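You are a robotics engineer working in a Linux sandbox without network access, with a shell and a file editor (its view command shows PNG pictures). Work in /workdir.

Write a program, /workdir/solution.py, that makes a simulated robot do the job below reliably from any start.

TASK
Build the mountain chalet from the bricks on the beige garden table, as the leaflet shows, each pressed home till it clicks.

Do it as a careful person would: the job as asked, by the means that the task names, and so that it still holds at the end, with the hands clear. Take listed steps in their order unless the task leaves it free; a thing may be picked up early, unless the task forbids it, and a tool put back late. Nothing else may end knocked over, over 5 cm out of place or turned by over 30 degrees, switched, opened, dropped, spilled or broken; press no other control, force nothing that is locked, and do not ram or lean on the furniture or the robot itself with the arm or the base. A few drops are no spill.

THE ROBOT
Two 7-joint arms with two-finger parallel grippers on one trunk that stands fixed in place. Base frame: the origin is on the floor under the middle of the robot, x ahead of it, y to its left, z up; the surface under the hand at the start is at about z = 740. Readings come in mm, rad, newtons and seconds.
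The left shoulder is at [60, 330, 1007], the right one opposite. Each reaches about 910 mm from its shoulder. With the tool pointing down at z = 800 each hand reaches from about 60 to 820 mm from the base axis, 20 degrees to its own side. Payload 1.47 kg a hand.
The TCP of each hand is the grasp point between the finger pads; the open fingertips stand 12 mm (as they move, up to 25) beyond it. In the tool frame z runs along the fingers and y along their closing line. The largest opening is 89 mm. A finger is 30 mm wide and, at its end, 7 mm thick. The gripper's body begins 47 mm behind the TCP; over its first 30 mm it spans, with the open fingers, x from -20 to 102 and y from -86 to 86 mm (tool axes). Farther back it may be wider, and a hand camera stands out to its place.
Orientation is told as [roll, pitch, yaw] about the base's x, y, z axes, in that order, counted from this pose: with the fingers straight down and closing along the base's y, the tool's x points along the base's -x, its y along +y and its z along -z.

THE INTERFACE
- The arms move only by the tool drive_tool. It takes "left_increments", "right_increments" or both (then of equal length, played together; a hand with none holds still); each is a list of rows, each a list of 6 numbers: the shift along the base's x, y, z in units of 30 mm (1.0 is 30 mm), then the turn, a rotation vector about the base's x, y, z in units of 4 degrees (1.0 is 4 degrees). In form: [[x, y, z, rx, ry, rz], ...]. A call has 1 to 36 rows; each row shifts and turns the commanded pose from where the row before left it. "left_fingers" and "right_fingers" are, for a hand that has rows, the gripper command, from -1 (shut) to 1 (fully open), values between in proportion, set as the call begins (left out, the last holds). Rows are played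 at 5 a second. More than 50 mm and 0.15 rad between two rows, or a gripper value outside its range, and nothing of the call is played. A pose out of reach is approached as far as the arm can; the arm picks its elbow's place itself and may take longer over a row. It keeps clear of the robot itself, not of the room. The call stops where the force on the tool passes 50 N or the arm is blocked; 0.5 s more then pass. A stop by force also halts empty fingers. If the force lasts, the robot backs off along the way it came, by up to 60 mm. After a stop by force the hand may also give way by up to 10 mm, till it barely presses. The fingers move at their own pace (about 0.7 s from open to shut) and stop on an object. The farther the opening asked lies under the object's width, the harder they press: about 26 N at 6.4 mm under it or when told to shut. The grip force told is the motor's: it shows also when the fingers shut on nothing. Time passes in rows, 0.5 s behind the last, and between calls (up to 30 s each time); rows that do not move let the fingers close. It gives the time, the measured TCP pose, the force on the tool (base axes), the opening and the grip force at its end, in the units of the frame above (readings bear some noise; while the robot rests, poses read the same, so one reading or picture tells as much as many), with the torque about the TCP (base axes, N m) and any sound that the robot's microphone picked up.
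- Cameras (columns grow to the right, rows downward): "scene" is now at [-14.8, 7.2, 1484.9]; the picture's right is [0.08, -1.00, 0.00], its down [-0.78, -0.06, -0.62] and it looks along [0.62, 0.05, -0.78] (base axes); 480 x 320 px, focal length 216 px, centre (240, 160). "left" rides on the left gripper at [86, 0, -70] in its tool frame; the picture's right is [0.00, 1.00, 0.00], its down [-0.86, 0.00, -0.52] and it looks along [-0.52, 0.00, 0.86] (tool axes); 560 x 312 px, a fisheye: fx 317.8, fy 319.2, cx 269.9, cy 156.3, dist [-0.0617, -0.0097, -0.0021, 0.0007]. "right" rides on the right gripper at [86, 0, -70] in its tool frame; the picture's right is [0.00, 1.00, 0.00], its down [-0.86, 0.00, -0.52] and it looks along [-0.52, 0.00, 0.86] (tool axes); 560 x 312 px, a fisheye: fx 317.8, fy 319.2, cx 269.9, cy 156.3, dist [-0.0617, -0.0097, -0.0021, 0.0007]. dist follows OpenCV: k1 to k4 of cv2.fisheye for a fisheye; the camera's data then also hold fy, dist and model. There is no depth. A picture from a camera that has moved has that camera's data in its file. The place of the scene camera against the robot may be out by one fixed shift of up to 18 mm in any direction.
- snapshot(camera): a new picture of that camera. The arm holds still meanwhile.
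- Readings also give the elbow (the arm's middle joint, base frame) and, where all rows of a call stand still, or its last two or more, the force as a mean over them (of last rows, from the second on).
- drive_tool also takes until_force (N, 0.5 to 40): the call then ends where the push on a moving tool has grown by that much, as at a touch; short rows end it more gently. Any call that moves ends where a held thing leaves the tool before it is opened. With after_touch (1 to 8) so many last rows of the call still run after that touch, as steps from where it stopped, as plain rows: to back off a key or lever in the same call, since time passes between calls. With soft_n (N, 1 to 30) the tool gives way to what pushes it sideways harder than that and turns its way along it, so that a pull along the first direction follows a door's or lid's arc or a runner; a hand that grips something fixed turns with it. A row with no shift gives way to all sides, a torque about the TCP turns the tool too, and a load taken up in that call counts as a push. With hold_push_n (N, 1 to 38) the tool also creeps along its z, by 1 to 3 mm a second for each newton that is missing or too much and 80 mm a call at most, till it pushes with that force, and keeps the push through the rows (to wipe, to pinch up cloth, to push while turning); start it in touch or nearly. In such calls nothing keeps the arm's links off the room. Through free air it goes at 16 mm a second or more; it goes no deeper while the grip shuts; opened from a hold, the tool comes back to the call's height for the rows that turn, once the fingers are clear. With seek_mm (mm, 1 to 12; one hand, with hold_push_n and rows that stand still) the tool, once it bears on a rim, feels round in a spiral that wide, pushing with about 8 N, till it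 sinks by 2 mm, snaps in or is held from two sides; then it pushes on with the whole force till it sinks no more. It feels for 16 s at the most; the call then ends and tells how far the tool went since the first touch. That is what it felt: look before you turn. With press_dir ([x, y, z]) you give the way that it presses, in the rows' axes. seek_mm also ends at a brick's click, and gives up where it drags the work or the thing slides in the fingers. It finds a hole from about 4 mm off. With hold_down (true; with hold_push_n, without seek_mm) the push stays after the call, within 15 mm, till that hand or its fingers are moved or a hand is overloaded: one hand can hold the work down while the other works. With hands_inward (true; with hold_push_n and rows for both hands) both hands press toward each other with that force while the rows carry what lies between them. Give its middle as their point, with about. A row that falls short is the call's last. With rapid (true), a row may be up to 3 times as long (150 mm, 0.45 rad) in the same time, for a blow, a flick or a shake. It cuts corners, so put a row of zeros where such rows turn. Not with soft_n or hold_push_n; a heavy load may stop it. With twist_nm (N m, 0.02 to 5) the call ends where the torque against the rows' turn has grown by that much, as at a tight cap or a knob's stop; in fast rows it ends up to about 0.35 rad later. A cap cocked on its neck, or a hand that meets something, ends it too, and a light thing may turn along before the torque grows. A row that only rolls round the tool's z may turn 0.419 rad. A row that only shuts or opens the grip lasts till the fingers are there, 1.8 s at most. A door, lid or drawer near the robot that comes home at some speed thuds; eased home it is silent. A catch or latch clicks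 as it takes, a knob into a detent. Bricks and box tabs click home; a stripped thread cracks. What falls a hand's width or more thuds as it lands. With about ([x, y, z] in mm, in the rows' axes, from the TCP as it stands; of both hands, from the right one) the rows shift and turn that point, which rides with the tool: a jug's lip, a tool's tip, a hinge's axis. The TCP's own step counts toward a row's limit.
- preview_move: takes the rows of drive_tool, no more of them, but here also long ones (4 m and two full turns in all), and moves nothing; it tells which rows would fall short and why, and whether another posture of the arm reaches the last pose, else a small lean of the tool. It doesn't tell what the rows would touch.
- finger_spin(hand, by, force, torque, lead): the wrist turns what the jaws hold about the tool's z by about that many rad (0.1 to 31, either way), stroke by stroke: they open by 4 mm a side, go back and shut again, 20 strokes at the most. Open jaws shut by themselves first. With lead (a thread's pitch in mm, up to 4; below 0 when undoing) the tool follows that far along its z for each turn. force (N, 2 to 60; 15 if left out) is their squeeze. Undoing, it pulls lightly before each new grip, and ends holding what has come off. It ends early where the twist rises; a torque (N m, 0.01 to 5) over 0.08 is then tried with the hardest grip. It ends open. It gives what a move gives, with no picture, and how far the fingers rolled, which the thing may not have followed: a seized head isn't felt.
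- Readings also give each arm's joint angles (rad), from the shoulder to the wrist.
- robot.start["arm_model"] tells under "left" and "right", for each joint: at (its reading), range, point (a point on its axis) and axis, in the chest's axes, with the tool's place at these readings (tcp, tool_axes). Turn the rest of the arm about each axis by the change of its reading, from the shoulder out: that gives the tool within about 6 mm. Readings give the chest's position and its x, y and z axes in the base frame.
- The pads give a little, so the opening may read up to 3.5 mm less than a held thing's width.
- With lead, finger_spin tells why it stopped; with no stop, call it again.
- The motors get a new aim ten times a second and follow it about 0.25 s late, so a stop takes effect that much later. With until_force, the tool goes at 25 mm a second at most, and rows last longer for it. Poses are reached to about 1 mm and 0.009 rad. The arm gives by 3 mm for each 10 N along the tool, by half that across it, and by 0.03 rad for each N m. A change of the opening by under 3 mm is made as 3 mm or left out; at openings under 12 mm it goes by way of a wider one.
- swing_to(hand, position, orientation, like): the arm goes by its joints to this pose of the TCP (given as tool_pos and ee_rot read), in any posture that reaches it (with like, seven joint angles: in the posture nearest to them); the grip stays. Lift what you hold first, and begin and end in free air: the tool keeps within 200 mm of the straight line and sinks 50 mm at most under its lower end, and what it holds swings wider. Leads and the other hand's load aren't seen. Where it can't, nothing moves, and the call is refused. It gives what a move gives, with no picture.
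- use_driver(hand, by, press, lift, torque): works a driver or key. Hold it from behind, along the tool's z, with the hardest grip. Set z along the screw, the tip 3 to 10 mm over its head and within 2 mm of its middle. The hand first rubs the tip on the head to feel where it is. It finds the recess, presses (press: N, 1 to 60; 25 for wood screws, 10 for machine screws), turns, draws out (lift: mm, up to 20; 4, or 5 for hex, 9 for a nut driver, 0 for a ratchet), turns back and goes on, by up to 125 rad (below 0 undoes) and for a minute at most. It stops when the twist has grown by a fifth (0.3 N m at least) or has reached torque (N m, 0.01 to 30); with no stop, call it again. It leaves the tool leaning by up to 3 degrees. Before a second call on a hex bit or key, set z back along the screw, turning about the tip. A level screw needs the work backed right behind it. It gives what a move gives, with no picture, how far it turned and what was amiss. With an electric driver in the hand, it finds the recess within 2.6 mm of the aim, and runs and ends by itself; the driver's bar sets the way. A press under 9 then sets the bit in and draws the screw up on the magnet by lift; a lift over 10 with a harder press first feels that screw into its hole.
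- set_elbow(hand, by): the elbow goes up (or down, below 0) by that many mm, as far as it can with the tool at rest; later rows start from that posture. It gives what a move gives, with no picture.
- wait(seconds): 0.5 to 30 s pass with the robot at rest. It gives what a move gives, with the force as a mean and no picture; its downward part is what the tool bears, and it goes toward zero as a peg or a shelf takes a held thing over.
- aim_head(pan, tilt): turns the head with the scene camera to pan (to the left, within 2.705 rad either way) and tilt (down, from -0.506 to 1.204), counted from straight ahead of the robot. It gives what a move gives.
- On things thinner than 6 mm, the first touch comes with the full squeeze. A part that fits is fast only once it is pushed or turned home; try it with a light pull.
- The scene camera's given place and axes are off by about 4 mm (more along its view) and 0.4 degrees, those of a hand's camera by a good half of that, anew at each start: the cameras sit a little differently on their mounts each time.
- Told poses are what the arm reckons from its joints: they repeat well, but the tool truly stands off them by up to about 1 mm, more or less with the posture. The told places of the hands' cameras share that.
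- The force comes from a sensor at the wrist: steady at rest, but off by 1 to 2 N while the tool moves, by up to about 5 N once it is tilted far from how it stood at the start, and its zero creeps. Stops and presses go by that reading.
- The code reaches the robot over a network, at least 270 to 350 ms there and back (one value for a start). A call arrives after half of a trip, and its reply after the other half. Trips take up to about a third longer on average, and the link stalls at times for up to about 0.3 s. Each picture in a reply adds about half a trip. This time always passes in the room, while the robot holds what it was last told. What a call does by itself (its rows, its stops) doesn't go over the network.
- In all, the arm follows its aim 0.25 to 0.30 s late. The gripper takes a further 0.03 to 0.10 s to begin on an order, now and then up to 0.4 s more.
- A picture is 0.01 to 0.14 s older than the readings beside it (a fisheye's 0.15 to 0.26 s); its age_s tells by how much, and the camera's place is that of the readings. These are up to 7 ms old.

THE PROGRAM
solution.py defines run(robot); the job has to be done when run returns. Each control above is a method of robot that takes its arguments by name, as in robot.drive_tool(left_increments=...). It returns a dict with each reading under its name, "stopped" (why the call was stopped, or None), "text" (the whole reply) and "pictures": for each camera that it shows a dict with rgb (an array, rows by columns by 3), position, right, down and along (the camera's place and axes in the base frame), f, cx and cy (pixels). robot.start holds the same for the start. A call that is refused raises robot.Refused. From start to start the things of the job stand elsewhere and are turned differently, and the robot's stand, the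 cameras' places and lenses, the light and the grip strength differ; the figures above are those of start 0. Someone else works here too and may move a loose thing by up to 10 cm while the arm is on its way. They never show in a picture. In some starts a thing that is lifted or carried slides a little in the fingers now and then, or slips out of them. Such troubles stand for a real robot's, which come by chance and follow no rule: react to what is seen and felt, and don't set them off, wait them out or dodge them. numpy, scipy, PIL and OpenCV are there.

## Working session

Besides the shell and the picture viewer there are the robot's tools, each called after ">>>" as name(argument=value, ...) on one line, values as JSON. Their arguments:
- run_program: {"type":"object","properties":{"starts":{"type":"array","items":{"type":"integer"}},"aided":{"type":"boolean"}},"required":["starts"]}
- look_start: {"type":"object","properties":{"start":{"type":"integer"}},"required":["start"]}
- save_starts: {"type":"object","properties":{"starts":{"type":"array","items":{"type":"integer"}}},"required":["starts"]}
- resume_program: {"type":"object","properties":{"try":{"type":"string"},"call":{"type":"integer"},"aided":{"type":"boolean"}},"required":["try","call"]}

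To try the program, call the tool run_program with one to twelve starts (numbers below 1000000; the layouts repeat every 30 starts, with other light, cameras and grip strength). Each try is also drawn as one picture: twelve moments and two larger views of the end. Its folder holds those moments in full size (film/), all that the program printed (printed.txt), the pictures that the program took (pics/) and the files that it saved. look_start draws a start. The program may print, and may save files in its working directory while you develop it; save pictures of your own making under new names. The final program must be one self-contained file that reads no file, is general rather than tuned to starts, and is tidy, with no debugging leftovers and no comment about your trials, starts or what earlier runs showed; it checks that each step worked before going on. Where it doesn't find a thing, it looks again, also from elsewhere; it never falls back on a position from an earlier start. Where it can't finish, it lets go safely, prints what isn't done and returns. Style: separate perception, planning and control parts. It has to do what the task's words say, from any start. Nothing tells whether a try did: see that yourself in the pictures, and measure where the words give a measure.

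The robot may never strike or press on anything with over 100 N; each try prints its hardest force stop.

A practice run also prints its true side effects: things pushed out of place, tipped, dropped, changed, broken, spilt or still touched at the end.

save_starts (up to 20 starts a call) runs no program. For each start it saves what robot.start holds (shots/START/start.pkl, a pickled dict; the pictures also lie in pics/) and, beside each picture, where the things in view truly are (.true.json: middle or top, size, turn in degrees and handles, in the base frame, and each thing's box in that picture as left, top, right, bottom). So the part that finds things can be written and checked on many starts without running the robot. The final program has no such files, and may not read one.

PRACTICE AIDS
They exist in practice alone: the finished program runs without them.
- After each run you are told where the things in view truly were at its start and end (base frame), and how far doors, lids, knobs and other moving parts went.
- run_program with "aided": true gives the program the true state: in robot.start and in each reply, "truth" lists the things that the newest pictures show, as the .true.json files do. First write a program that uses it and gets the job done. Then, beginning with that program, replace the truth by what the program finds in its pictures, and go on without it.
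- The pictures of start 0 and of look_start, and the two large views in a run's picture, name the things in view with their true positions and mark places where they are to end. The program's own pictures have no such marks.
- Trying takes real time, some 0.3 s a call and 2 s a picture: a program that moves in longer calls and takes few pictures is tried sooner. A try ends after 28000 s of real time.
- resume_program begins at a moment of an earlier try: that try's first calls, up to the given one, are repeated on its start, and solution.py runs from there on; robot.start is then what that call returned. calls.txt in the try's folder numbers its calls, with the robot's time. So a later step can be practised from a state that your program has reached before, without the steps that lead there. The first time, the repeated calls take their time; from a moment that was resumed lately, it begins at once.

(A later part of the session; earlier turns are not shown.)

>>> run_program(starts=[61,62,63,64,65,66,67,68,69,70,84,89], aided=true)

```text
start 61: the program ran to its end; ended at 802 s after 380 calls; force stops 0; side effects: chalet on the floor; chalet on the floor; chalet on the floor; chalet on the floor; chalet on the floor; chalet on the floor; picture: runs/013_start61/film.png
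truly, at the start (base frame, mm): green base plate middle [553.0, -91.0, 745.0], turned -103.0 degrees; grey two-by-three brick middle [675.0, -83.0, 752.0], turned 78.0 degrees; brown two-by-three brick middle [537.0, -444.0, 752.0], turned -14.0 degrees; grey two-by-three brick middle [643.0, 330.0, 752.0], turned -145.0 degrees; white two-by-three brick middle [685.0, 259.0, 752.0], turned -35.0 degrees; blue two-by-three brick middle [671.0, -3.0, 752.0], turned -119.0 degrees; white two-by-three brick middle [645.0, 126.0, 752.0], turned -98.0 degrees; brown two-by-three brick middle [601.0, 205.0, 752.0], turned -53.0 degrees; brown two-by-three brick middle [710.0, -251.0, 752.0], turned -57.0 degrees; red two-by-three sloped brick middle [570.0, -205.0, 752.0], turned 81.0 degrees; red two-by-three sloped brick middle [541.0, 49.0, 752.0], turned -91.0 degrees; yellow two-by-three brick middle [646.0, -445.0, 752.0], turned -82.0 degrees; red two-by-three sloped brick middle [586.0, 131.0, 752.0], turned -5.0 degrees; red two-by-three sloped brick middle [477.0, 254.0, 752.0], turned 165.0 degrees; red two-by-three sloped brick middle [757.0, -139.0, 752.0], turned -112.0 degrees; red two-by-three sloped brick middle [768.0, 252.0, 752.0], turned -147.0 degrees
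truly, at the end (base frame, mm): green base plate middle [444.0, -125.0, 5.0], turned -73.0 degrees; brown two-by-three brick middle [457.0, -139.0, 57.0], turned 16.0 degrees; brown two-by-three brick middle [448.0, -108.0, 58.0], turned -164.0 degrees; red two-by-three sloped brick middle [439.0, -77.0, 58.0], turned 106.0 degrees; red two-by-three sloped brick middle [467.0, -172.0, 56.0], turned -73.0 degrees; yellow two-by-three brick middle [646.0, -445.0, 752.0], turned -82.0 degrees; red two-by-three sloped brick middle [586.0, 131.0, 752.0], turned -5.0 degrees; red two-by-three sloped brick middle [477.0, 254.0, 752.0], turned 165.0 degrees; red two-by-three sloped brick middle [757.0, -139.0, 752.0], turned -112.0 degrees; red two-by-three sloped brick middle [768.0, 252.0, 752.0], turned -147.0 degrees; grey two-by-two brick middle [542.0, -365.0, 752.0], turned -94.0 degrees
brown brick: the fingers did not shut on the brick
red sloped brick: the brick does not catch on the studs
Not done: the base plate is nowhere to be seen or reached.
built 9 pics 89 real 2582s cpu 37s {'calls': 282, 'n_calibrate': 2, 'n_pick': 11, 'n_recover': 2, 'n_fill': 10, 'pressTrue': 9, 'pressFalse': 4, 'n_set_down': 1, 'n_search': 1}

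start 62: the program ran to its end; ended at 322 s after 160 calls; force stops 0; side effects: chalet on the floor; picture: runs/013_start62/film.png
truly, at the start (base frame, mm): green base plate middle [639.0, -41.0, 745.0], turned 100.0 degrees; grey two-by-three brick middle [457.0, 361.0, 752.0], turned -152.0 degrees; brown two-by-three brick middle [770.0, -258.0, 752.0], turned 52.0 degrees; grey two-by-three brick middle [472.0, 59.0, 752.0], turned 63.0 degrees; white two-by-three brick middle [784.0, 332.0, 752.0], turned 33.0 degrees; blue two-by-three brick middle [485.0, -361.0, 752.0], turned -7.0 degrees; white two-by-three brick middle [565.0, 231.0, 752.0], turned -86.0 degrees; brown two-by-three brick middle [602.0, 134.0, 752.0], turned -119.0 degrees; brown two-by-three brick middle [618.0, -218.0, 752.0], turned -174.0 degrees; red two-by-three sloped brick middle [511.0, -49.0, 752.0], turned -145.0 degrees; red two-by-three sloped brick middle [473.0, 152.0, 752.0], turned -134.0 degrees; yellow two-by-three brick middle [470.0, -260.0, 752.0], turned -101.0 degrees; red two-by-three sloped brick middle [539.0, 312.0, 752.0], turned 69.0 degrees; red two-by-three sloped brick middle [606.0, 401.0, 752.0], turned 23.0 degrees; red two-by-three sloped brick middle [595.0, -291.0, 752.0], turned -180.0 degrees; red two-by-three sloped brick middle [692.0, 289.0, 752.0], turned 128.0 degrees
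truly, at the end (base frame, mm): green base plate middle [701.0, -111.0, 745.0], turned -117.0 degrees; grey two-by-three brick middle [356.0, -452.0, 12.0], turned -43.0 degrees; brown two-by-three brick middle [770.0, -258.0, 752.0], turned 52.0 degrees; grey two-by-three brick middle [679.0, -136.0, 758.0], turned 153.0 degrees; white two-by-three brick middle [784.0, 332.0, 752.0], turned 33.0 degrees; blue two-by-three brick middle [485.0, -361.0, 752.0], turned -7.0 degrees; white two-by-three brick middle [565.0, 231.0, 752.0], turned -86.0 degrees; brown two-by-three brick middle [602.0, 134.0, 752.0], turned -119.0 degrees; brown two-by-three brick middle [693.0, -107.0, 758.0], turned -27.0 degrees; red two-by-three sloped brick middle [511.0, -49.0, 752.0], turned -145.0 degrees; red two-by-three sloped brick middle [473.0, 152.0, 752.0], turned -134.0 degrees; yellow two-by-three brick middle [470.0, -260.0, 752.0], turned -101.0 degrees; red two-by-three sloped brick middle [539.0, 312.0, 752.0], turned 69.0 degrees; red two-by-three sloped brick middle [606.0, 401.0, 752.0], turned 23.0 degrees; red two-by-three sloped brick middle [595.0, -291.0, 752.0], turned -180.0 degrees; red two-by-three sloped brick middle [692.0, 289.0, 752.0], turned 128.0 degrees
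grey brick: the plate is not where it was
grey brick: the right arm did not get there: out of reach
the right arm did not get there: out of reach
Not done: the next grey brick could not be set in.
built 1 pics 49 real 923s cpu 26s {'calls': 105, 'n_calibrate': 2, 'n_pick': 4, 'n_fill': 3, 'pressTrue': 1, 'pressFalse': 1, 'n_recover': 2, 'n_set_down': 2}

start 63: the program ran to its end; ended at 597 s after 304 calls; force stops 0; side effects: chalet is still touched; chalet is still touched; chalet is still touched; picture: runs/013_start63/film.png
truly, at the start (base frame, mm): green base plate middle [505.0, -211.0, 745.0], turned -126.0 degrees; grey two-by-three brick middle [720.0, -92.0, 752.0], turned 70.0 degrees; brown two-by-three brick middle [459.0, -432.0, 752.0], turned 52.0 degrees; grey two-by-three brick middle [621.0, -79.0, 752.0], turned 72.0 degrees; white two-by-three brick middle [780.0, 340.0, 752.0], turned 40.0 degrees; blue two-by-three brick middle [727.0, -306.0, 752.0], turned 119.0 degrees; white two-by-three brick middle [471.0, 65.0, 752.0], turned 8.0 degrees; brown two-by-three brick middle [655.0, 275.0, 752.0], turned 170.0 degrees; brown two-by-three brick middle [653.0, -294.0, 752.0], turned 89.0 degrees; red two-by-three sloped brick middle [789.0, -314.0, 752.0], turned 7.0 degrees; red two-by-three sloped brick middle [658.0, 404.0, 752.0], turned -65.0 degrees; yellow two-by-three brick middle [663.0, -174.0, 752.0], turned -129.0 degrees; red two-by-three sloped brick middle [561.0, 293.0, 752.0], turned 29.0 degrees; red two-by-three sloped brick middle [534.0, 199.0, 752.0], turned -73.0 degrees; red two-by-three sloped brick middle [476.0, -341.0, 752.0], turned -173.0 degrees; red two-by-three sloped brick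 middle [494.0, -74.0, 752.0], turned -12.0 degrees
truly, at the end (base frame, mm): green base plate middle [299.0, -422.0, 938.0], turned 95.0 degrees; grey two-by-three brick middle [289.0, -394.0, 958.0], turned -175.0 degrees; brown two-by-three brick middle [294.0, -449.0, 984.0], turned -175.0 degrees; white two-by-three brick middle [289.0, -398.0, 977.0], turned 5.0 degrees; brown two-by-three brick middle [291.0, -418.0, 992.0], turned 5.0 degrees; red two-by-three sloped brick middle [789.0, -314.0, 752.0], turned 7.0 degrees; red two-by-three sloped brick middle [658.0, 404.0, 752.0], turned -65.0 degrees; yellow two-by-three brick middle [664.0, -169.0, 752.0], turned -136.0 degrees; red two-by-three sloped brick middle [561.0, 293.0, 752.0], turned 29.0 degrees; red two-by-three sloped brick middle [534.0, 199.0, 752.0], turned -73.0 degrees; red two-by-three sloped brick middle [296.0, -482.0, 976.0], turned -85.0 degrees; red two-by-three sloped brick middle [494.0, -74.0, 752.0], turned -12.0 degrees; grey two-by-two brick middle [633.0, 100.0, 752.0], turned 116.0 degrees
red sloped brick: the plate is not where it was
the right arm did not get there: out of reach
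n_reach(grip.side, release.shifted(18 * UP)))
    ~~~~~~~~~~~^^^^^^^^^^^^^^^^^^^^^^^^^^^^^^^^^^^^^^^^^^^^^^^^^^^^^^^^^^^^^^
  File "solution.py", line 1580, in travel
    arm.follow(route, opening)
    ~~~~~~~~~~^^^^^^^^^^^^^^^^
  File "solution.py", line 1410, in follow
    raise Trouble(f"the {self.side} arm did not get there: {stopped or 'out of reach'}")
<run_path>.Trouble: the right arm did not get there: out of reach

During handling of the above exception, another exception occurred:

Traceback (most recent call last):
  File "solution.py", line 1862, in run
    try: _run(robot)
         ~~~~^^^^^^^
  File "solution.py", line 1785, in run
    builder.build()
    ~~~~~~~~~~~~~^^
  File "solution.py", line 1775, in build
    self.recover()
    ~~~~~~~~~~~~^^
  File "solution.py", line 1808, in g
    t = _time.process_time(); r = f(*a, **k); dt = _time.process_time() - t
                                  ~^^^^^^^^^
  File "solution.py", line 1765, in recover
    self.park(self.arm)
    ~~~~~~~~~^^^^^^^^^^
  File "solution.py", line 1562, in park
    arm.follow(route or [within_reach(arm.side, arm.tool.shifted((goal.origin[2] - arm.tool.origin[2]) * UP)), goal])
    ~~~~~~~~~~^^^^^^^^^^^^^^^^^^^^^^^^^^^^^^^^^^^^^^^^^^^^^^^^^^^^^^^^^^^^^^^^^^^^^^^^^^^^^^^^^^^^^^^^^^^^^^^^^^^^^^^
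  File "solution.py", line 1410, in follow
    raise Trouble(f"the {self.side} arm did not get there: {stopped or 'out of reach'}")
<run_path>.Trouble: the right arm did not get there: out of reach

built 8 pics 55 real 1926s cpu 23s {'calls': 238, 'n_calibrate': 2, 'n_pick': 11, 'n_fill': 9, 'pressTrue': 8, 'pressFalse': 4, 'n_set_down': 3, 'n_recover': 1}

start 64: the program ran to its end; ended at 564 s after 307 calls; force stops 0; side effects: chalet is still touched; chalet is still touched; chalet is still touched; picture: runs/013_start64/film.png
truly, at the start (base frame, mm): green base plate middle [522.0, -9.0, 745.0], turned -157.0 degrees; grey two-by-three brick middle [491.0, 137.0, 752.0], turned -119.0 degrees; brown two-by-three brick middle [703.0, -204.0, 752.0], turned 110.0 degrees; grey two-by-three brick middle [524.0, 219.0, 752.0], turned 177.0 degrees; white two-by-three brick middle [667.0, 269.0, 752.0], turned 122.0 degrees; blue two-by-three brick middle [561.0, -354.0, 752.0], turned -85.0 degrees; white two-by-three brick middle [454.0, 279.0, 752.0], turned -7.0 degrees; brown two-by-three brick middle [588.0, 149.0, 752.0], turned -128.0 degrees; brown two-by-three brick middle [605.0, -176.0, 752.0], turned -121.0 degrees; red two-by-three sloped brick middle [726.0, -50.0, 752.0], turned 16.0 degrees; red two-by-three sloped brick middle [728.0, 76.0, 752.0], turned -29.0 degrees; yellow two-by-three brick middle [508.0, -235.0, 752.0], turned 177.0 degrees; red two-by-three sloped brick middle [791.0, 357.0, 752.0], turned -11.0 degrees; red two-by-three sloped brick middle [477.0, 347.0, 752.0], turned 41.0 degrees; red two-by-three sloped brick middle [440.0, -140.0, 752.0], turned 63.0 degrees; red two-by-three sloped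 brick middle [654.0, 384.0, 752.0], turned -104.0 degrees
truly, at the end (base frame, mm): green base plate middle [284.0, 426.0, 944.0], turned -95.0 degrees; brown two-by-three brick middle [293.0, 422.0, 997.0], turned 175.0 degrees; grey two-by-three brick middle [290.0, 398.0, 963.0], turned -5.0 degrees; white two-by-three brick middle [291.0, 402.0, 982.0], turned 175.0 degrees; blue two-by-three brick middle [293.0, 433.0, 975.0], turned -5.0 degrees; brown two-by-three brick middle [293.0, 429.0, 956.0], turned -5.0 degrees; brown two-by-three brick middle [295.0, 453.0, 990.0], turned -5.0 degrees; red two-by-three sloped brick middle [726.0, -50.0, 752.0], turned 16.0 degrees; red two-by-three sloped brick middle [728.0, 76.0, 752.0], turned -29.0 degrees; yellow two-by-three brick middle [509.0, -239.0, 752.0], turned 176.0 degrees; red two-by-three sloped brick middle [791.0, 357.0, 752.0], turned -11.0 degrees; red two-by-three sloped brick middle [477.0, 347.0, 752.0], turned 41.0 degrees; red two-by-three sloped brick middle [298.0, 484.0, 983.0], turned 85.0 degrees; red two-by-three sloped brick middle [654.0, 384.0, 752.0], turned -104.0 degrees; grey two-by-two brick middle [660.0, -275.0, 752.0], turned 90.0 degrees
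red sloped brick: the brick does not catch on the studs
the left arm did not get there: out of reach
hin_reach(grip.side, release.shifted(18 * UP)))
    ~~~~~~~~~~~^^^^^^^^^^^^^^^^^^^^^^^^^^^^^^^^^^^^^^^^^^^^^^^^^^^^^^^^^^^^^^
  File "solution.py", line 1580, in travel
    arm.follow(route, opening)
    ~~~~~~~~~~^^^^^^^^^^^^^^^^
  File "solution.py", line 1410, in follow
    raise Trouble(f"the {self.side} arm did not get there: {stopped or 'out of reach'}")
<run_path>.Trouble: the left arm did not get there: out of reach

During handling of the above exception, another exception occurred:

Traceback (most recent call last):
  File "solution.py", line 1862, in run
    try: _run(robot)
         ~~~~^^^^^^^
  File "solution.py", line 1785, in run
    builder.build()
    ~~~~~~~~~~~~~^^
  File "solution.py", line 1775, in build
    self.recover()
    ~~~~~~~~~~~~^^
  File "solution.py", line 1808, in g
    t = _time.process_time(); r = f(*a, **k); dt = _time.process_time() - t
                                  ~^^^^^^^^^
  File "solution.py", line 1765, in recover
    self.park(self.arm)
    ~~~~~~~~~^^^^^^^^^^
  File "solution.py", line 1562, in park
    arm.follow(route or [within_reach(arm.side, arm.tool.shifted((goal.origin[2] - arm.tool.origin[2]) * UP)), goal])
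    ~~~~~~~~~~^^^^^^^^^^^^^^^^^^^^^^^^^^^^^^^^^^^^^^^^^^^^^^^^^^^^^^^^^^^^^^^^^^^^^^^^^^^^^^^^^^^^^^^^^^^^^^^^^^^^^^^
  File "solution.py", line 1410, in follow
    raise Trouble(f"the {self.side} arm did not get there: {stopped or 'out of reach'}")
<run_path>.Trouble: the left arm did not get there: out of reach

built 8 pics 54 real 2019s cpu 22s {'calls': 248, 'n_calibrate': 2, 'n_pick': 9, 'n_fill': 9, 'pressTrue': 8, 'pressFalse': 5, 'n_recover': 1, 'n_set_down': 1}

start 65: the program ran to its end; ended at 1036 s after 419 calls; force stops 0; side effects: chalet on the floor; picture: runs/013_start65/film.png
truly, at the start (base frame, mm): green base plate middle [633.0, 57.0, 745.0], turned 160.0 degrees; grey two-by-three brick middle [579.0, 474.0, 752.0], turned 72.0 degrees; brown two-by-three brick middle [619.0, -117.0, 752.0], turned 172.0 degrees; grey two-by-three brick middle [700.0, 505.0, 752.0], turned 149.0 degrees; white two-by-three brick middle [808.0, 317.0, 752.0], turned 95.0 degrees; blue two-by-three brick middle [435.0, -45.0, 752.0], turned 27.0 degrees; white two-by-three brick middle [473.0, 217.0, 752.0], turned 145.0 degrees; brown two-by-three brick middle [713.0, 442.0, 752.0], turned -9.0 degrees; brown two-by-three brick middle [603.0, -193.0, 752.0], turned 124.0 degrees; red two-by-three sloped brick middle [482.0, 101.0, 752.0], turned -28.0 degrees; red two-by-three sloped brick middle [724.0, 270.0, 752.0], turned -85.0 degrees; yellow two-by-three brick middle [713.0, -161.0, 752.0], turned 177.0 degrees; red two-by-three sloped brick middle [623.0, 380.0, 752.0], turned 125.0 degrees; red two-by-three sloped brick middle [625.0, 267.0, 752.0], turned 75.0 degrees; red two-by-three sloped brick middle [452.0,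 -186.0, 752.0], turned 19.0 degrees; red two-by-three sloped brick middle [654.0, 174.0, 752.0], turned 157.0 degrees
truly, at the end (base frame, mm): green base plate middle [601.0, 552.0, 745.0], turned 163.0 degrees; grey two-by-three brick middle [558.0, 574.0, 758.0], turned 73.0 degrees; brown two-by-three brick middle [603.0, 560.0, 758.0], turned 73.0 degrees; grey two-by-three brick middle [328.0, 300.0, 12.0], turned 80.0 degrees; white two-by-three brick middle [808.0, 317.0, 752.0], turned 95.0 degrees; blue two-by-three brick middle [435.0, -45.0, 752.0], turned 27.0 degrees; white two-by-three brick middle [473.0, 217.0, 752.0], turned 145.0 degrees; brown two-by-three brick middle [713.0, 442.0, 752.0], turned -9.0 degrees; brown two-by-three brick middle [603.0, -193.0, 752.0], turned 124.0 degrees; red two-by-three sloped brick middle [482.0, 101.0, 752.0], turned -28.0 degrees; red two-by-three sloped brick middle [724.0, 270.0, 752.0], turned -85.0 degrees; yellow two-by-three brick middle [713.0, -161.0, 752.0], turned 177.0 degrees; red two-by-three sloped brick middle [627.0, 449.0, 752.0], turned 177.0 degrees; red two-by-three sloped brick middle [625.0, 267.0, 752.0], turned 75.0 degrees; red two-by-three sloped brick middle [452.0, -186.0, 752.0], turned 19.0 degrees; red two-by-three sloped brick middle [654.0, 174.0, 752.0], turned 157.0 degrees
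grey brick: the brick does not catch on the studs
grey brick: the plate is not where it was
grey brick: the left arm did not get there: out of reach
the left arm did not get there: out of reach
Not done: a grey brick is nowhere to be seen or reached.
built 1 pics 142 real 2719s cpu 134s {'calls': 250, 'n_calibrate': 2, 'n_pick': 4, 'n_fill': 4, 'pressTrue': 1, 'pressFalse': 4, 'n_recover': 3, 'n_set_down': 2, 'n_search': 7}

start 66: the program ran to its end; ended at 1275 s after 639 calls; force stops 0; side effects: none; picture: runs/013_start66/film.png
truly, at the start (base frame, mm): green base plate middle [695.0, 4.0, 745.0], turned 58.0 degrees; grey two-by-three brick middle [816.0, 295.0, 752.0], turned 9.0 degrees; brown two-by-three brick middle [545.0, 91.0, 752.0], turned -66.0 degrees; grey two-by-three brick middle [742.0, 257.0, 752.0], turned 173.0 degrees; white two-by-three brick middle [565.0, 298.0, 752.0], turned -93.0 degrees; blue two-by-three brick middle [750.0, -175.0, 752.0], turned -115.0 degrees; white two-by-three brick middle [496.0, 279.0, 752.0], turned -123.0 degrees; brown two-by-three brick middle [811.0, 357.0, 752.0], turned -147.0 degrees; brown two-by-three brick middle [624.0, -245.0, 752.0], turned -139.0 degrees; red two-by-three sloped brick middle [523.0, -237.0, 752.0], turned 52.0 degrees; red two-by-three sloped brick middle [667.0, 270.0, 752.0], turned -156.0 degrees; yellow two-by-three brick middle [527.0, -114.0, 752.0], turned -114.0 degrees; red two-by-three sloped brick middle [780.0, 456.0, 752.0], turned 118.0 degrees; red two-by-three sloped brick middle [663.0, 149.0, 752.0], turned -95.0 degrees; red two-by-three sloped brick middle [618.0, -120.0, 752.0], turned -53.0 degrees; red two-by-three sloped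 brick middle [628.0, 432.0, 752.0], turned 160.0 degrees
truly, at the end (base frame, mm): green base plate middle [642.0, 49.0, 745.0], turned 70.0 degrees; grey two-by-three brick middle [639.0, 16.0, 758.0], turned 159.0 degrees; brown two-by-three brick middle [650.0, 46.0, 758.0], turned -21.0 degrees; grey two-by-three brick middle [667.0, 91.0, 758.0], turned -21.0 degrees; white two-by-three brick middle [661.0, 76.0, 777.0], turned 159.0 degrees; blue two-by-three brick middle [650.0, 46.0, 777.0], turned 160.0 degrees; white two-by-three brick middle [639.0, 16.0, 777.0], turned -21.0 degrees; brown two-by-three brick middle [644.0, 31.0, 797.0], turned -21.0 degrees; brown two-by-three brick middle [656.0, 61.0, 797.0], turned 160.0 degrees; red two-by-three sloped brick middle [639.0, 16.0, 816.0], turned -110.0 degrees; red two-by-three sloped brick middle [643.0, 30.0, 839.0], turned -110.0 degrees; red two-by-three sloped brick middle [633.0, 1.0, 796.0], turned -111.0 degrees; red two-by-three sloped brick middle [655.0, 61.0, 835.0], turned 70.0 degrees; grey two-by-two brick middle [659.0, 47.0, 859.0], turned -21.0 degrees
red sloped brick: the brick in the hand cannot be made out
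red sloped brick: the brick in the hand cannot be made out
small grey brick: the left arm did not get there: out of reach
Not done: a small grey brick is nowhere to be seen or reached.
built 15 pics 126 real 4416s cpu 42s {'calls': 497, 'n_calibrate': 2, 'n_draw_site_nearer': 1, 'n_pick': 22, 'n_fill': 18, 'pressTrue': 16, 'n_set_down': 6, 'pressFalse': 4, 'n_press_from_above': 1, 'n_recover': 3, 'n_search': 2}

start 67: the program ran to its end; ended at 1066 s after 507 calls; force stops 0; side effects: chalet on the floor; chalet on the floor; chalet on the floor; chalet on the floor; chalet on the floor; chalet on the floor; picture: runs/013_start67/film.png
truly, at the start (base frame, mm): green base plate middle [719.0, 129.0, 745.0], turned -94.0 degrees; grey two-by-three brick middle [618.0, 212.0, 752.0], turned 162.0 degrees; brown two-by-three brick middle [605.0, -110.0, 752.0], turned -94.0 degrees; grey two-by-three brick middle [638.0, 401.0, 752.0], turned 113.0 degrees; white two-by-three brick middle [763.0, 419.0, 752.0], turned -26.0 degrees; blue two-by-three brick middle [776.0, -7.0, 752.0], turned 136.0 degrees; white two-by-three brick middle [585.0, 1.0, 752.0], turned -165.0 degrees; brown two-by-three brick middle [669.0, 315.0, 752.0], turned -56.0 degrees; brown two-by-three brick middle [858.0, -273.0, 752.0], turned 39.0 degrees; red two-by-three sloped brick middle [688.0, -38.0, 752.0], turned -60.0 degrees; red two-by-three sloped brick middle [523.0, 214.0, 752.0], turned -24.0 degrees; yellow two-by-three brick middle [778.0, -83.0, 752.0], turned 16.0 degrees; red two-by-three sloped brick middle [740.0, 269.0, 752.0], turned -103.0 degrees; red two-by-three sloped brick middle [633.0, 520.0, 752.0], turned -11.0 degrees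; red two-by-three sloped brick middle [605.0, -183.0, 752.0], turned 88.0 degrees; red two-by-three sloped brick middle [620.0, 72.0, 752.0], turned 87.0 degrees
truly, at the end (base frame, mm): green base plate middle [409.0, 237.0, 5.0], turned 25.0 degrees; grey two-by-three brick middle [434.0, 258.0, 19.0], turned -65.0 degrees; brown two-by-three brick middle [391.0, 239.0, 58.0], turned -66.0 degrees; grey two-by-three brick middle [376.0, 231.0, 19.0], turned 115.0 degrees; white two-by-three brick middle [434.0, 258.0, 38.0], turned 115.0 degrees; blue two-by-three brick middle [405.0, 245.0, 38.0], turned -65.0 degrees; white two-by-three brick middle [376.0, 232.0, 39.0], turned -65.0 degrees; brown two-by-three brick middle [405.0, 244.0, 19.0], turned 115.0 degrees; brown two-by-three brick middle [420.0, 252.0, 58.0], turned -66.0 degrees; red two-by-three sloped brick middle [688.0, -38.0, 752.0], turned -60.0 degrees; red two-by-three sloped brick middle [376.0, 234.0, 78.0], turned -156.0 degrees; yellow two-by-three brick middle [405.0, 247.0, 77.0], turned -66.0 degrees; red two-by-three sloped brick middle [449.0, 266.0, 57.0], turned 25.0 degrees; red two-by-three sloped brick middle [435.0, 260.0, 78.0], turned 24.0 degrees; red two-by-three sloped brick middle [605.0, -183.0, 752.0], turned 88.0 degrees; red two-by-three sloped brick middle [362.0, 226.0, 58.0], turned -155.0 degrees
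red sloped brick: the brick does not catch on the studs
Not done: the base plate is nowhere to be seen or reached.
built 12 pics 105 real 3517s cpu 46s {'calls': 393, 'n_calibrate': 2, 'n_draw_site_nearer': 3, 'n_pick': 18, 'n_set_down': 6, 'n_fill': 13, 'pressTrue': 12, 'pressFalse': 4, 'n_recover': 1, 'n_search': 1}

start 68: the program ran to its end; ended at 1024 s after 507 calls; force stops 0; side effects: none; picture: runs/013_start68/film.png
truly, at the start (base frame, mm): green base plate middle [518.0, -104.0, 745.0], turned 84.0 degrees; grey two-by-three brick middle [557.0, 248.0, 752.0], turned -99.0 degrees; brown two-by-three brick middle [661.0, -57.0, 752.0], turned -153.0 degrees; grey two-by-three brick middle [677.0, 337.0, 752.0], turned 139.0 degrees; white two-by-three brick middle [579.0, 478.0, 752.0], turned -27.0 degrees; blue two-by-three brick middle [753.0, -179.0, 752.0], turned 135.0 degrees; white two-by-three brick middle [612.0, 105.0, 752.0], turned -164.0 degrees; brown two-by-three brick middle [618.0, 28.0, 752.0], turned -83.0 degrees; brown two-by-three brick middle [612.0, -222.0, 752.0], turned -135.0 degrees; red two-by-three sloped brick middle [744.0, -8.0, 752.0], turned 172.0 degrees; red two-by-three sloped brick middle [739.0, 83.0, 752.0], turned -126.0 degrees; yellow two-by-three brick middle [507.0, -230.0, 752.0], turned -123.0 degrees; red two-by-three sloped brick middle [670.0, 264.0, 752.0], turned -45.0 degrees; red two-by-three sloped brick middle [543.0, 326.0, 752.0], turned 64.0 degrees; red two-by-three sloped brick middle [523.0, -367.0, 752.0], turned -126.0 degrees; red two-by-three sloped brick middle [770.0, 325.0, 752.0], turned -81.0 degrees
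truly, at the end (base frame, mm): green base plate middle [517.0, -107.0, 745.0], turned 84.0 degrees; grey two-by-three brick middle [522.0, -139.0, 758.0], turned 174.0 degrees; blue two-by-three brick middle [525.0, -108.0, 777.0], turned 174.0 degrees; brown two-by-three brick middle [524.0, -123.0, 797.0], turned -6.0 degrees; brown two-by-three brick middle [527.0, -92.0, 797.0], turned 174.0 degrees; red two-by-three sloped brick middle [527.0, -92.0, 835.0], turned 84.0 degrees; red two-by-three sloped brick middle [524.0, -123.0, 835.0], turned -96.0 degrees; yellow two-by-three brick middle [525.0, -108.0, 816.0], turned -6.0 degrees; red two-by-three sloped brick middle [520.0, -155.0, 796.0], turned -96.0 degrees; red two-by-three sloped brick middle [529.0, -76.0, 816.0], turned 84.0 degrees; red two-by-three sloped brick middle [530.0, -60.0, 797.0], turned 84.0 degrees; red two-by-three sloped brick middle [522.0, -139.0, 816.0], turned -96.0 degrees; grey two-by-two brick middle [533.0, -108.0, 854.0], turned 84.0 degrees
red sloped brick: the brick in the hand cannot be made out
The chalet is built.
built 16 pics 93 real 3324s cpu 42s {'calls': 404, 'n_calibrate': 2, 'n_pick': 21, 'n_fill': 17, 'pressTrue': 16, 'n_set_down': 5, 'pressFalse': 2, 'n_recover': 1}

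start 69: the program ran to its end; ended at 446 s after 208 calls; force stops 0; side effects: chalet on the floor; chalet on the floor; chalet on the floor; chalet on the floor; picture: runs/013_start69/film.png
truly, at the start (base frame, mm): green base plate middle [652.0, -95.0, 745.0], turned -101.0 degrees; grey two-by-three brick middle [601.0, 39.0, 752.0], turned 27.0 degrees; brown two-by-three brick middle [502.0, -234.0, 752.0], turned -135.0 degrees; grey two-by-three brick middle [536.0, 149.0, 752.0], turned -52.0 degrees; white two-by-three brick middle [509.0, 71.0, 752.0], turned -67.0 degrees; blue two-by-three brick middle [644.0, -389.0, 752.0], turned 9.0 degrees; white two-by-three brick middle [725.0, 161.0, 752.0], turned -70.0 degrees; brown two-by-three brick middle [445.0, 152.0, 752.0], turned -38.0 degrees; brown two-by-three brick middle [551.0, -484.0, 752.0], turned -72.0 degrees; red two-by-three sloped brick middle [567.0, -382.0, 752.0], turned 108.0 degrees; red two-by-three sloped brick middle [806.0, 283.0, 752.0], turned -129.0 degrees; yellow two-by-three brick middle [651.0, -267.0, 752.0], turned -33.0 degrees; red two-by-three sloped brick middle [590.0, 300.0, 752.0], turned 85.0 degrees; red two-by-three sloped brick middle [510.0, -72.0, 752.0], turned -178.0 degrees; red two-by-three sloped brick middle [490.0, -321.0, 752.0], turned 76.0 degrees; red two-by-three sloped brick middle [432.0, -3.0, 752.0], turned 35.0 degrees
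truly, at the end (base frame, mm): green base plate middle [307.0, -488.0, 5.0], turned 90.0 degrees; grey two-by-three brick middle [601.0, 39.0, 752.0], turned 27.0 degrees; brown two-by-three brick middle [299.0, -488.0, 18.0], turned -180.0 degrees; grey two-by-three brick middle [536.0, 149.0, 752.0], turned -52.0 degrees; white two-by-three brick middle [509.0, 71.0, 752.0], turned -67.0 degrees; blue two-by-three brick middle [644.0, -389.0, 752.0], turned 9.0 degrees; white two-by-three brick middle [725.0, 161.0, 752.0], turned -70.0 degrees; brown two-by-three brick middle [315.0, -488.0, 37.0], turned 0.0 degrees; brown two-by-three brick middle [225.0, -392.0, 16.0], turned 113.0 degrees; red two-by-three sloped brick middle [567.0, -382.0, 752.0], turned 108.0 degrees; red two-by-three sloped brick middle [806.0, 283.0, 752.0], turned -129.0 degrees; yellow two-by-three brick middle [651.0, -267.0, 752.0], turned -33.0 degrees; red two-by-three sloped brick middle [590.0, 300.0, 752.0], turned 85.0 degrees; red two-by-three sloped brick middle [510.0, -72.0, 752.0], turned -178.0 degrees; red two-by-three sloped brick middle [488.0, -327.0, 752.0], turned 75.0 degrees; red two-by-three sloped brick middle [432.0, -3.0, 752.0], turned 35.0 degrees
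brown brick: the brick does not catch on the studs
brown brick: the right arm did not get there: out of reach
the right arm did not get there: out of reach
brown brick: the right arm did not get there: out of reach
the right arm did not get there: out of reach
Not done: a brown brick is nowhere to be seen or reached.
built 0 pics 55 real 1362s cpu 32s {'calls': 144, 'n_calibrate': 2, 'n_pick': 3, 'n_fill': 3, 'pressFalse': 4, 'n_recover': 3, 'n_set_down': 1, 'n_search': 1}

start 70: the program ran to its end; ended at 472 s after 210 calls; force stops 0; side effects: chalet on the floor; picture: runs/013_start70/film.png
truly, at the start (base frame, mm): green base plate middle [634.0, 167.0, 745.0], turned 130.0 degrees; grey two-by-three brick middle [547.0, 295.0, 752.0], turned -36.0 degrees; brown two-by-three brick middle [509.0, 112.0, 752.0], turned -94.0 degrees; grey two-by-three brick middle [620.0, 354.0, 752.0], turned -159.0 degrees; white two-by-three brick middle [695.0, 531.0, 752.0], turned -161.0 degrees; blue two-by-three brick middle [599.0, -180.0, 752.0], turned 84.0 degrees; white two-by-three brick middle [431.0, 10.0, 752.0], turned 121.0 degrees; brown two-by-three brick middle [471.0, 316.0, 752.0], turned -61.0 degrees; brown two-by-three brick middle [690.0, -64.0, 752.0], turned -102.0 degrees; red two-by-three sloped brick middle [529.0, -46.0, 752.0], turned -120.0 degrees; red two-by-three sloped brick middle [625.0, 460.0, 752.0], turned -7.0 degrees; yellow two-by-three brick middle [608.0, 0.0, 752.0], turned -65.0 degrees; red two-by-three sloped brick middle [708.0, 408.0, 752.0], turned 158.0 degrees; red two-by-three sloped brick middle [527.0, 457.0, 752.0], turned 163.0 degrees; red two-by-three sloped brick middle [466.0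, -129.0, 752.0], turned -87.0 degrees; red two-by-three sloped brick middle [549.0, 387.0, 752.0], turned 9.0 degrees
truly, at the end (base frame, mm): 
grey brick: the brick does not catch on the studs
grey brick: the left arm did not get there: out of reach
the left arm did not get there: out of reach
Not done: a grey brick is nowhere to be seen or reached.
built 1 pics 58 real 1475s cpu 59s {'calls': 145, 'n_calibrate': 2, 'n_pick': 3, 'n_fill': 3, 'pressTrue': 1, 'pressFalse': 4, 'n_recover': 2, 'n_set_down': 1, 'n_search': 1}

start 84: the program ran to its end; ended at 385 s after 201 calls; force stops 0; side effects: none; picture: runs/013_start84/film.png
truly, at the start (base frame, mm): green base plate middle [727.0, 18.0, 745.0], turned -70.0 degrees; grey two-by-three brick middle [898.0, 341.0, 752.0], turned 169.0 degrees; brown two-by-three brick middle [517.0, 55.0, 752.0], turned 94.0 degrees; grey two-by-three brick middle [600.0, 288.0, 752.0], turned -43.0 degrees; white two-by-three brick middle [525.0, 281.0, 752.0], turned -47.0 degrees; blue two-by-three brick middle [696.0, -104.0, 752.0], turned 102.0 degrees; white two-by-three brick middle [506.0, 403.0, 752.0], turned 59.0 degrees; brown two-by-three brick middle [681.0, 406.0, 752.0], turned -88.0 degrees; brown two-by-three brick middle [548.0, -90.0, 752.0], turned 159.0 degrees; red two-by-three sloped brick middle [737.0, -225.0, 752.0], turned 136.0 degrees; red two-by-three sloped brick middle [646.0, 185.0, 752.0], turned -104.0 degrees; yellow two-by-three brick middle [733.0, -298.0, 752.0], turned 148.0 degrees; red two-by-three sloped brick middle [744.0, 324.0, 752.0], turned 81.0 degrees; red two-by-three sloped brick middle [756.0, 457.0, 752.0], turned -23.0 degrees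; red two-by-three sloped brick middle [580.0, -244.0, 752.0], turned 64.0 degrees; red two-by-three sloped brick middle [689.0, 259.0, 752.0], turned -136.0 degrees
truly, at the end (base frame, mm): green base plate middle [657.0, 297.0, 755.0], turned 12.0 degrees; grey two-by-three brick middle [898.0, 341.0, 752.0], turned 169.0 degrees; brown two-by-three brick middle [656.0, 303.0, 769.0], turned 102.0 degrees; grey two-by-three brick middle [612.0, 293.0, 773.0], turned -78.0 degrees; white two-by-three brick middle [525.0, 281.0, 752.0], turned -47.0 degrees; blue two-by-three brick middle [696.0, -104.0, 752.0], turned 102.0 degrees; white two-by-three brick middle [506.0, 403.0, 752.0], turned 59.0 degrees; brown two-by-three brick middle [681.0, 406.0, 752.0], turned -88.0 degrees; brown two-by-three brick middle [548.0, -90.0, 752.0], turned 159.0 degrees; red two-by-three sloped brick middle [737.0, -225.0, 752.0], turned 136.0 degrees; red two-by-three sloped brick middle [646.0, 185.0, 752.0], turned -104.0 degrees; yellow two-by-three brick middle [733.0, -298.0, 752.0], turned 148.0 degrees; red two-by-three sloped brick middle [746.0, 333.0, 752.0], turned 63.0 degrees; red two-by-three sloped brick middle [756.0, 457.0, 752.0], turned -23.0 degrees; red two-by-three sloped brick middle [580.0, -244.0, 752.0], turned 64.0 degrees; red two-by-three sloped brick middle [679.0, 350.0, 752.0], turned -73.0 degrees
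grey brick: the brick does not catch on the studs
Not done: the next grey brick could not be set in.
built 1 pics 56 real 1222s cpu 39s {'calls': 141, 'n_calibrate': 2, 'n_draw_site_nearer': 2, 'n_pick': 2, 'n_fill': 2, 'pressTrue': 1, 'pressFalse': 4, 'n_recover': 1, 'n_set_down': 1}

start 89: the program ran to its end; ended at 452 s after 195 calls; force stops 0; side effects: chalet on the floor; picture: runs/013_start89/film.png
truly, at the start (base frame, mm): green base plate middle [698.0, -24.0, 745.0], turned 66.0 degrees; grey two-by-three brick middle [669.0, 349.0, 752.0], turned 81.0 degrees; brown two-by-three brick middle [727.0, -217.0, 752.0], turned -60.0 degrees; grey two-by-three brick middle [656.0, 156.0, 752.0], turned 163.0 degrees; white two-by-three brick middle [496.0, 550.0, 752.0], turned 64.0 degrees; blue two-by-three brick middle [732.0, -293.0, 752.0], turned -154.0 degrees; white two-by-three brick middle [511.0, 270.0, 752.0], turned 148.0 degrees; brown two-by-three brick middle [593.0, 369.0, 752.0], turned -3.0 degrees; brown two-by-three brick middle [589.0, -99.0, 752.0], turned -96.0 degrees; red two-by-three sloped brick middle [562.0, -16.0, 752.0], turned 5.0 degrees; red two-by-three sloped brick middle [605.0, 498.0, 752.0], turned 16.0 degrees; yellow two-by-three brick middle [556.0, 88.0, 752.0], turned -107.0 degrees; red two-by-three sloped brick middle [717.0, 493.0, 752.0], turned -113.0 degrees; red two-by-three sloped brick middle [494.0, 373.0, 752.0], turned -178.0 degrees; red two-by-three sloped brick middle [733.0, -141.0, 752.0], turned 115.0 degrees; red two-by-three sloped brick middle [738.0, 252.0, 752.0], turned 34.0 degrees
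truly, at the end (base frame, mm): green base plate middle [636.0, -24.0, 745.0], turned 64.0 degrees; brown two-by-three brick middle [643.0, -27.0, 758.0], turned -26.0 degrees; grey two-by-three brick middle [664.0, 16.0, 758.0], turned -26.0 degrees; white two-by-three brick middle [496.0, 550.0, 752.0], turned 64.0 degrees; blue two-by-three brick middle [732.0, -293.0, 752.0], turned -154.0 degrees; white two-by-three brick middle [511.0, 270.0, 752.0], turned 148.0 degrees; brown two-by-three brick middle [593.0, 369.0, 752.0], turned -3.0 degrees; brown two-by-three brick middle [584.0, -104.0, 752.0], turned -93.0 degrees; red two-by-three sloped brick middle [558.0, -14.0, 752.0], turned -1.0 degrees; red two-by-three sloped brick middle [605.0, 498.0, 752.0], turned 16.0 degrees; yellow two-by-three brick middle [556.0, 88.0, 752.0], turned -107.0 degrees; red two-by-three sloped brick middle [717.0, 493.0, 752.0], turned -113.0 degrees; red two-by-three sloped brick middle [494.0, 373.0, 752.0], turned -178.0 degrees; red two-by-three sloped brick middle [733.0, -141.0, 752.0], turned 115.0 degrees; red two-by-three sloped brick middle [738.0, 252.0, 752.0], turned 34.0 degrees; grey two-by-two brick middle [516.0, -99.0, 752.0], turned -119.0 degrees
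grey brick: the left arm did not get there: out of reach
the left arm did not get there: out of reach
Not done: a grey brick is nowhere to be seen or reached.
built 2 pics 56 real 1220s cpu 23s {'calls': 130, 'n_calibrate': 2, 'n_draw_site_nearer': 1, 'n_pick': 3, 'n_fill': 3, 'pressTrue': 2, 'pressFalse': 2, 'n_recover': 1, 'n_search': 1}
```

```bash
cd /workdir; cat > dev/fills.sh <<'E'
#!/bin/bash
# usage: fills.sh run from to
sed -n "$2,$3p" /workdir/runs/$1/log.txt | sed -E 's/ h-?[0-9]+ tw-?[0-9]+ ln([0-9]+) st[0-9]+/ ln\1/; s/ q\[.*[0-9]\]//; s/ [0-9.]+s$//; s/ +/ /g; s/\[ /[/g' | cut -c1-${4:-190}
E
chmod +x dev/fills.sh; for s in 61 62 63 64 65 66 67 68 69 70 84 89; do echo -n "$s grip $(grep -m1 -o 'right_grip_force[^,]*' runs/013_start$s/calls.txt) "; awk '/heard: click/{match($0,/F\[[^]]*\]/);n=split(substr($0,RSTART+2,RLENGTH-3),a," ");printf "%s ",a[n]} /PRESS click=False/{printf "X(%s) ",m;m=0} /PRESS click=True/{m=0} /F\[/{match($0,/F\[[^]]*\]/);n=split(substr($0,RSTART+2,RLENGTH-3),a," "); if(a[n]+0>m)m=a[n]+0}' runs/013_start$s/log.txt; echo; done; n=$(grep -n -m1 "click=False" runs/013_start69/log.txt | cut -d: -f1); dev/fills.sh 013_start69 $((n-22)) $((n+32))
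```

```text
61 grip  19.4 15.2 19.5 16.7 16.1 13.3 18. 19.4 7.3 X(17.1) X(19.6) X(19.2) X(18.7) 
62 grip  23.5 X(48.9) 21.6 
63 grip  13. 19.9 26.1 X(39) X(37.4) 15.6 6.1 26. 15.4 25.6 X(23.8) X(24.3) 
64 grip  27. 21.2 25. 25.2 17.9 26.9 X(37.7) 16.9 28.3 X(23.3) X(15.4) X(33.2) X(18.5) 
65 grip  24.4 X(35.7) X(40.2) X(36.7) X(35.8) 24.3 
66 grip  23.5 23.3 22.6 15.8 8.2 X(37.8) 18.7 15.1 27. 5.4 15.7 25.6 16.3 14.1 X(35.6) 33.4 X(30.9) X(30.3) 31.2 27.3 
67 grip  12.6 18.7 22.3 18.7 13.9 20.7 30.5 13.8 9.4 8.8 15.6 14.7 X(34.9) X(35.1) X(32.7) X(32.6) 
68 grip  22.9 22.7 21. 24. 24.6 16.5 24.1 25. 13.8 7. 27.7 22.5 -1.5 22. X(32) X(0.9) 23.3 9.5 
69 grip  X(36.7) X(38.9) X(35.6) X(40.4) 31.4 25.9 
70 grip  16.4 X(37.1) X(39.1) X(40.6) X(38.4) 36.6 
84 grip  15.4 X(35.1) X(36.3) X(37.5) X(36) 
89 grip  25.5 X(35.8) X(35.9) 14.7 
 MEAS seat0 err uvz[2.64 -0.31 30.74] rot[0. -0.05 -0.03]
 t114 n9 d[0.8 2.5 -23.7] -> r [659.6 -94.8 784.2] ln0 F[0.1 -0.3 -0.2] op47.6 
 PIC 15 right TRUE brown brick [659.0, -96.0, 765.0] y-11.0 tilt1;
 held d[0.06 -0.05 -0.33 0. -0.5 -0.01] sup0.84
 track [652. -94.7 740.2] y-101.2 tilt0.14 sup0.74 agr0.94 shown0.78 moved[0.39 0.07 0.17 0.05]
 MEAS seat0 err uvz[-0.06 -0.39 6.94] rot[0.02 -0.54 -0.06]
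 t116 n2 d[0.4 -0.1 -1.6] -> r [660.7 -94.5 783.2] ln0 F[0. -0.2 -0.1] op47.6 
 t117 n2 d[-0.5 -0.3 -0.4] -> r [660.6 -94.4 783.2] ln0 F[0. -0.2 -0.1] op47.6 
 t119 n2 d[-0.4 -0.4 -0.4] -> r [659.5 -95.6 782.1] ln0 F[0.2 -0.2 0. ] op47.6 
 t120 n2 d[0.3 0.5 0.3] -> r [659.4 -95.6 782. ] ln0 F[0. -0.1 -0.2] op47.6 
 t121 n2 d[0.4 0.5 -1.6] -> r [660.4 -94.2 781.7] ln0 F[0.2 0.2 1.2] op47.6 
 t122 n2 d[-0.3 -0.5 -1.6] -> r [660.2 -94.7 781.7] ln0 F[0.4 0.5 3. ] op47.6 
 t124 n2 d[-1. -0.5 -3.5] -> r [660.4 -94.6 781.7] ln0 F[-2.2 -0.6 9.6] op47.6 
 t125 n2 d[-1.1 -0.6 -3.5] -> r [660.4 -94.6 781.7] ln0 F[0.3 0.4 11.9] op47.6 
 t126 n2 d[-1.1 -0.6 -3.5] -> r [660.4 -94.6 781.7] ln0 F[0.2 0.3 16.7] op47.6 
 t127 n2 d[-1.1 -0.6 -3.5] -> r [660.3 -94.5 781.3] ln0 F[-0.1 -0.4 20.5] op47.6 
 t129 n2 d[-1. -0.6 -3.5] -> r [660.3 -94.3 781.1] ln1 F[-0.7 -0.2 22.8] op47.6 
 t130 n2 d[-1. -0.8 -3.5] -> r [660.3 -94.3 781. ] ln1 F[-0.9 -0.6 27.8] op47.6 
 t131 n2 d[-1. -0.8 -3.5] -> r [660.2 -94.7 779.6] ln1 F[-0.5 0. 31. ] op47.6 
 t132 n2 d[-1. -0.5 -3.5] -> r [659.9 -94.7 778.6] ln2 F[0.5 0.9 33.3] op47.6 
 t134 n2 d[-0.8 -0.5 -3.5] -> r [660. -94.8 778.2] ln2 F[-0.4 0.9 36.7] op47.6 
 t135 n3 d[9.7 6.1 30.9] -> r [660.2 -94.6 778.7] ln0 F[0.2 -0.1 -0.2] op47.6 
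 PRESS click=False z-lowest [0.23 0.34 3.44]
 PIC 16 right
 held d[-0.3 0.17 -3.29 0.06 -0.97 -0.05] sup0.83
 track [651.3 -95.6 740.2] y-101.2 tilt0.12 sup0.83 agr0.99 shown0.74 moved[-0.74 -0.9 0.15 -0.01]
 MEAS seat0 err uvz[-1.71 0.82 4.68] rot[-0.11 -1.15 -0.05]
 t137 n2 d[-1.1 -1.5 0.6] -> r [659.8 -95.8 779.7] ln1 F[0.2 -0.2 -0.1] op47.6 
 t138 n2 d[-0.5 -0.2 -0.3] -> r [658.5 -95.6 779.5] ln1 F[0.1 0. 0. ] op47.6 
 t140 n2 d[0.4 -0.4 -0.1] -> r [659.5 -96.6 779.6] ln1 F[0. 0. -0.1] op47.6 
 t141 n2 d[-0.3 0.3 -0.2] -> r [659.8 -95.8 778.4] ln1 F[-0.1 -0.3 0. ] op47.6 
 t142 n2 d[-0.5 -0.2 -1.6] -> r [658.7 -96.2 777.6] ln1 F[0.2 -0.1 1.1] op47.6 
 t144 n2 d[0.3 0.1 -1.6] -> r [658.9 -96.1 777.4] ln1 F[-0.8 -0.8 3.4] op47.6 
 t145 n2 d[-0.7 -0.3 -3.5] -> r [659.4 -95.7 776.9] ln1 F[-0.1 -1.2 6.7] op47.6 
 t146 n2 d[-1.1 -0.6 -3.5] -> r [659.4 -95.7 776.8] ln1 F[-1.3 -1.4 11.4] op47.6 
 t147 n2 d[-1.1 -0.6 -3.5] -> r [659.3 -95.8 776.6] ln1 F[-0.8 -1. 14.5] op47.6 
 t148 n2 d[-1. -0.5 -3.5] -> r [659.2 -95.9 774.5] ln1 F[0.8 -0.1 16.2] op47.6 
 t150 n2 d[-0.9 -0.5 -3.5] -> r [659.2 -95.9 774.5] ln1 F[-1.3 -1.6 21.4] op47.6 
 t151 n2 d[-0.9 -0.5 -3.5] -> r [659.2 -95.9 774.4] ln1 F[-1.3 -1.6 26.2] op47.6 
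 t152 n2 d[-0.9 -0.5 -3.5] -> r [659.2 -95.9 774.4] ln2 F[-0.5 -1.2 29.5] op47.6 
 t154 n2 d[-0.9 -0.5 -3.5] -> r [659.2 -96. 774.4] ln2 F[-0.8 -1.4 34.6] op47.6 
 t155 n2 d[-0.9 -0.4 -3.5] -> r [659.2 -96. 774.4] ln2 F[-1. -2.2 38.9] op47.6 
 t156 n3 d[8. 4.3 30.7] -> r [658.1 -95.9 774.7] ln1 F[0.1 -0.3 -0.4] op47.6 
 PRESS click=False z-lowest [-0.96 0.22 2.68]
 PIC 17 right TRUE brown brick [658.0, -96.0, 759.0] y-11.0 tilt1;
 held d[-0.14 -0.02 -0.17 0.06 -0.67 -0.06] sup0.86
 track [649.9 -95.1 740.8] y-101.3 tilt0.09 sup0.81 agr0.99 shown0.76 moved[-1.37 0.51 0.76 -0.09]
 MEAS seat0 err uvz[0.13 0.44 0.35] rot[-0.16 -0.82 0.11]
 t158 n2 d[-0.4 0.2 4.9] -> r [657.9 -96. 779.9] ln2 F[0.2 -0.4 -0.5] op47.6 
 t159 n2 d[-0.1 0.2 -0.2] -> r [658.1 -95.8 779.8] ln2 F[0.4 -0.2 -0.6] op47.6 
 t160 n2 d[-0.3 0.1 -0.1] -> r [658.1 -95.8 779.6] ln2 F[0.5 -0.5 -0.6] op47.6 
 t162 n2 d[-0.3 0.1 0. ] -> r [656.9 -95.5 779.4] ln1 F[0.4 -0.2 -0.4] op47.6 
 t163 n2 d[0.6 -0.1 -1.6] -> r [657.9 -95.6 778.4] ln1 F[0. 0. -0.2] op47.6 
 t164 n2 d[-0.1 -0.1 -1.6] -> r [658.3 -95.7 775.8] ln1 F[0.4 -0.2 -0.3] op47.6 
 t166 n2 d[-0.4 0. -1.6] -> r [657.3 -95.4 775.2] ln1 F[0.4 0. -0.3] op47.6 
```

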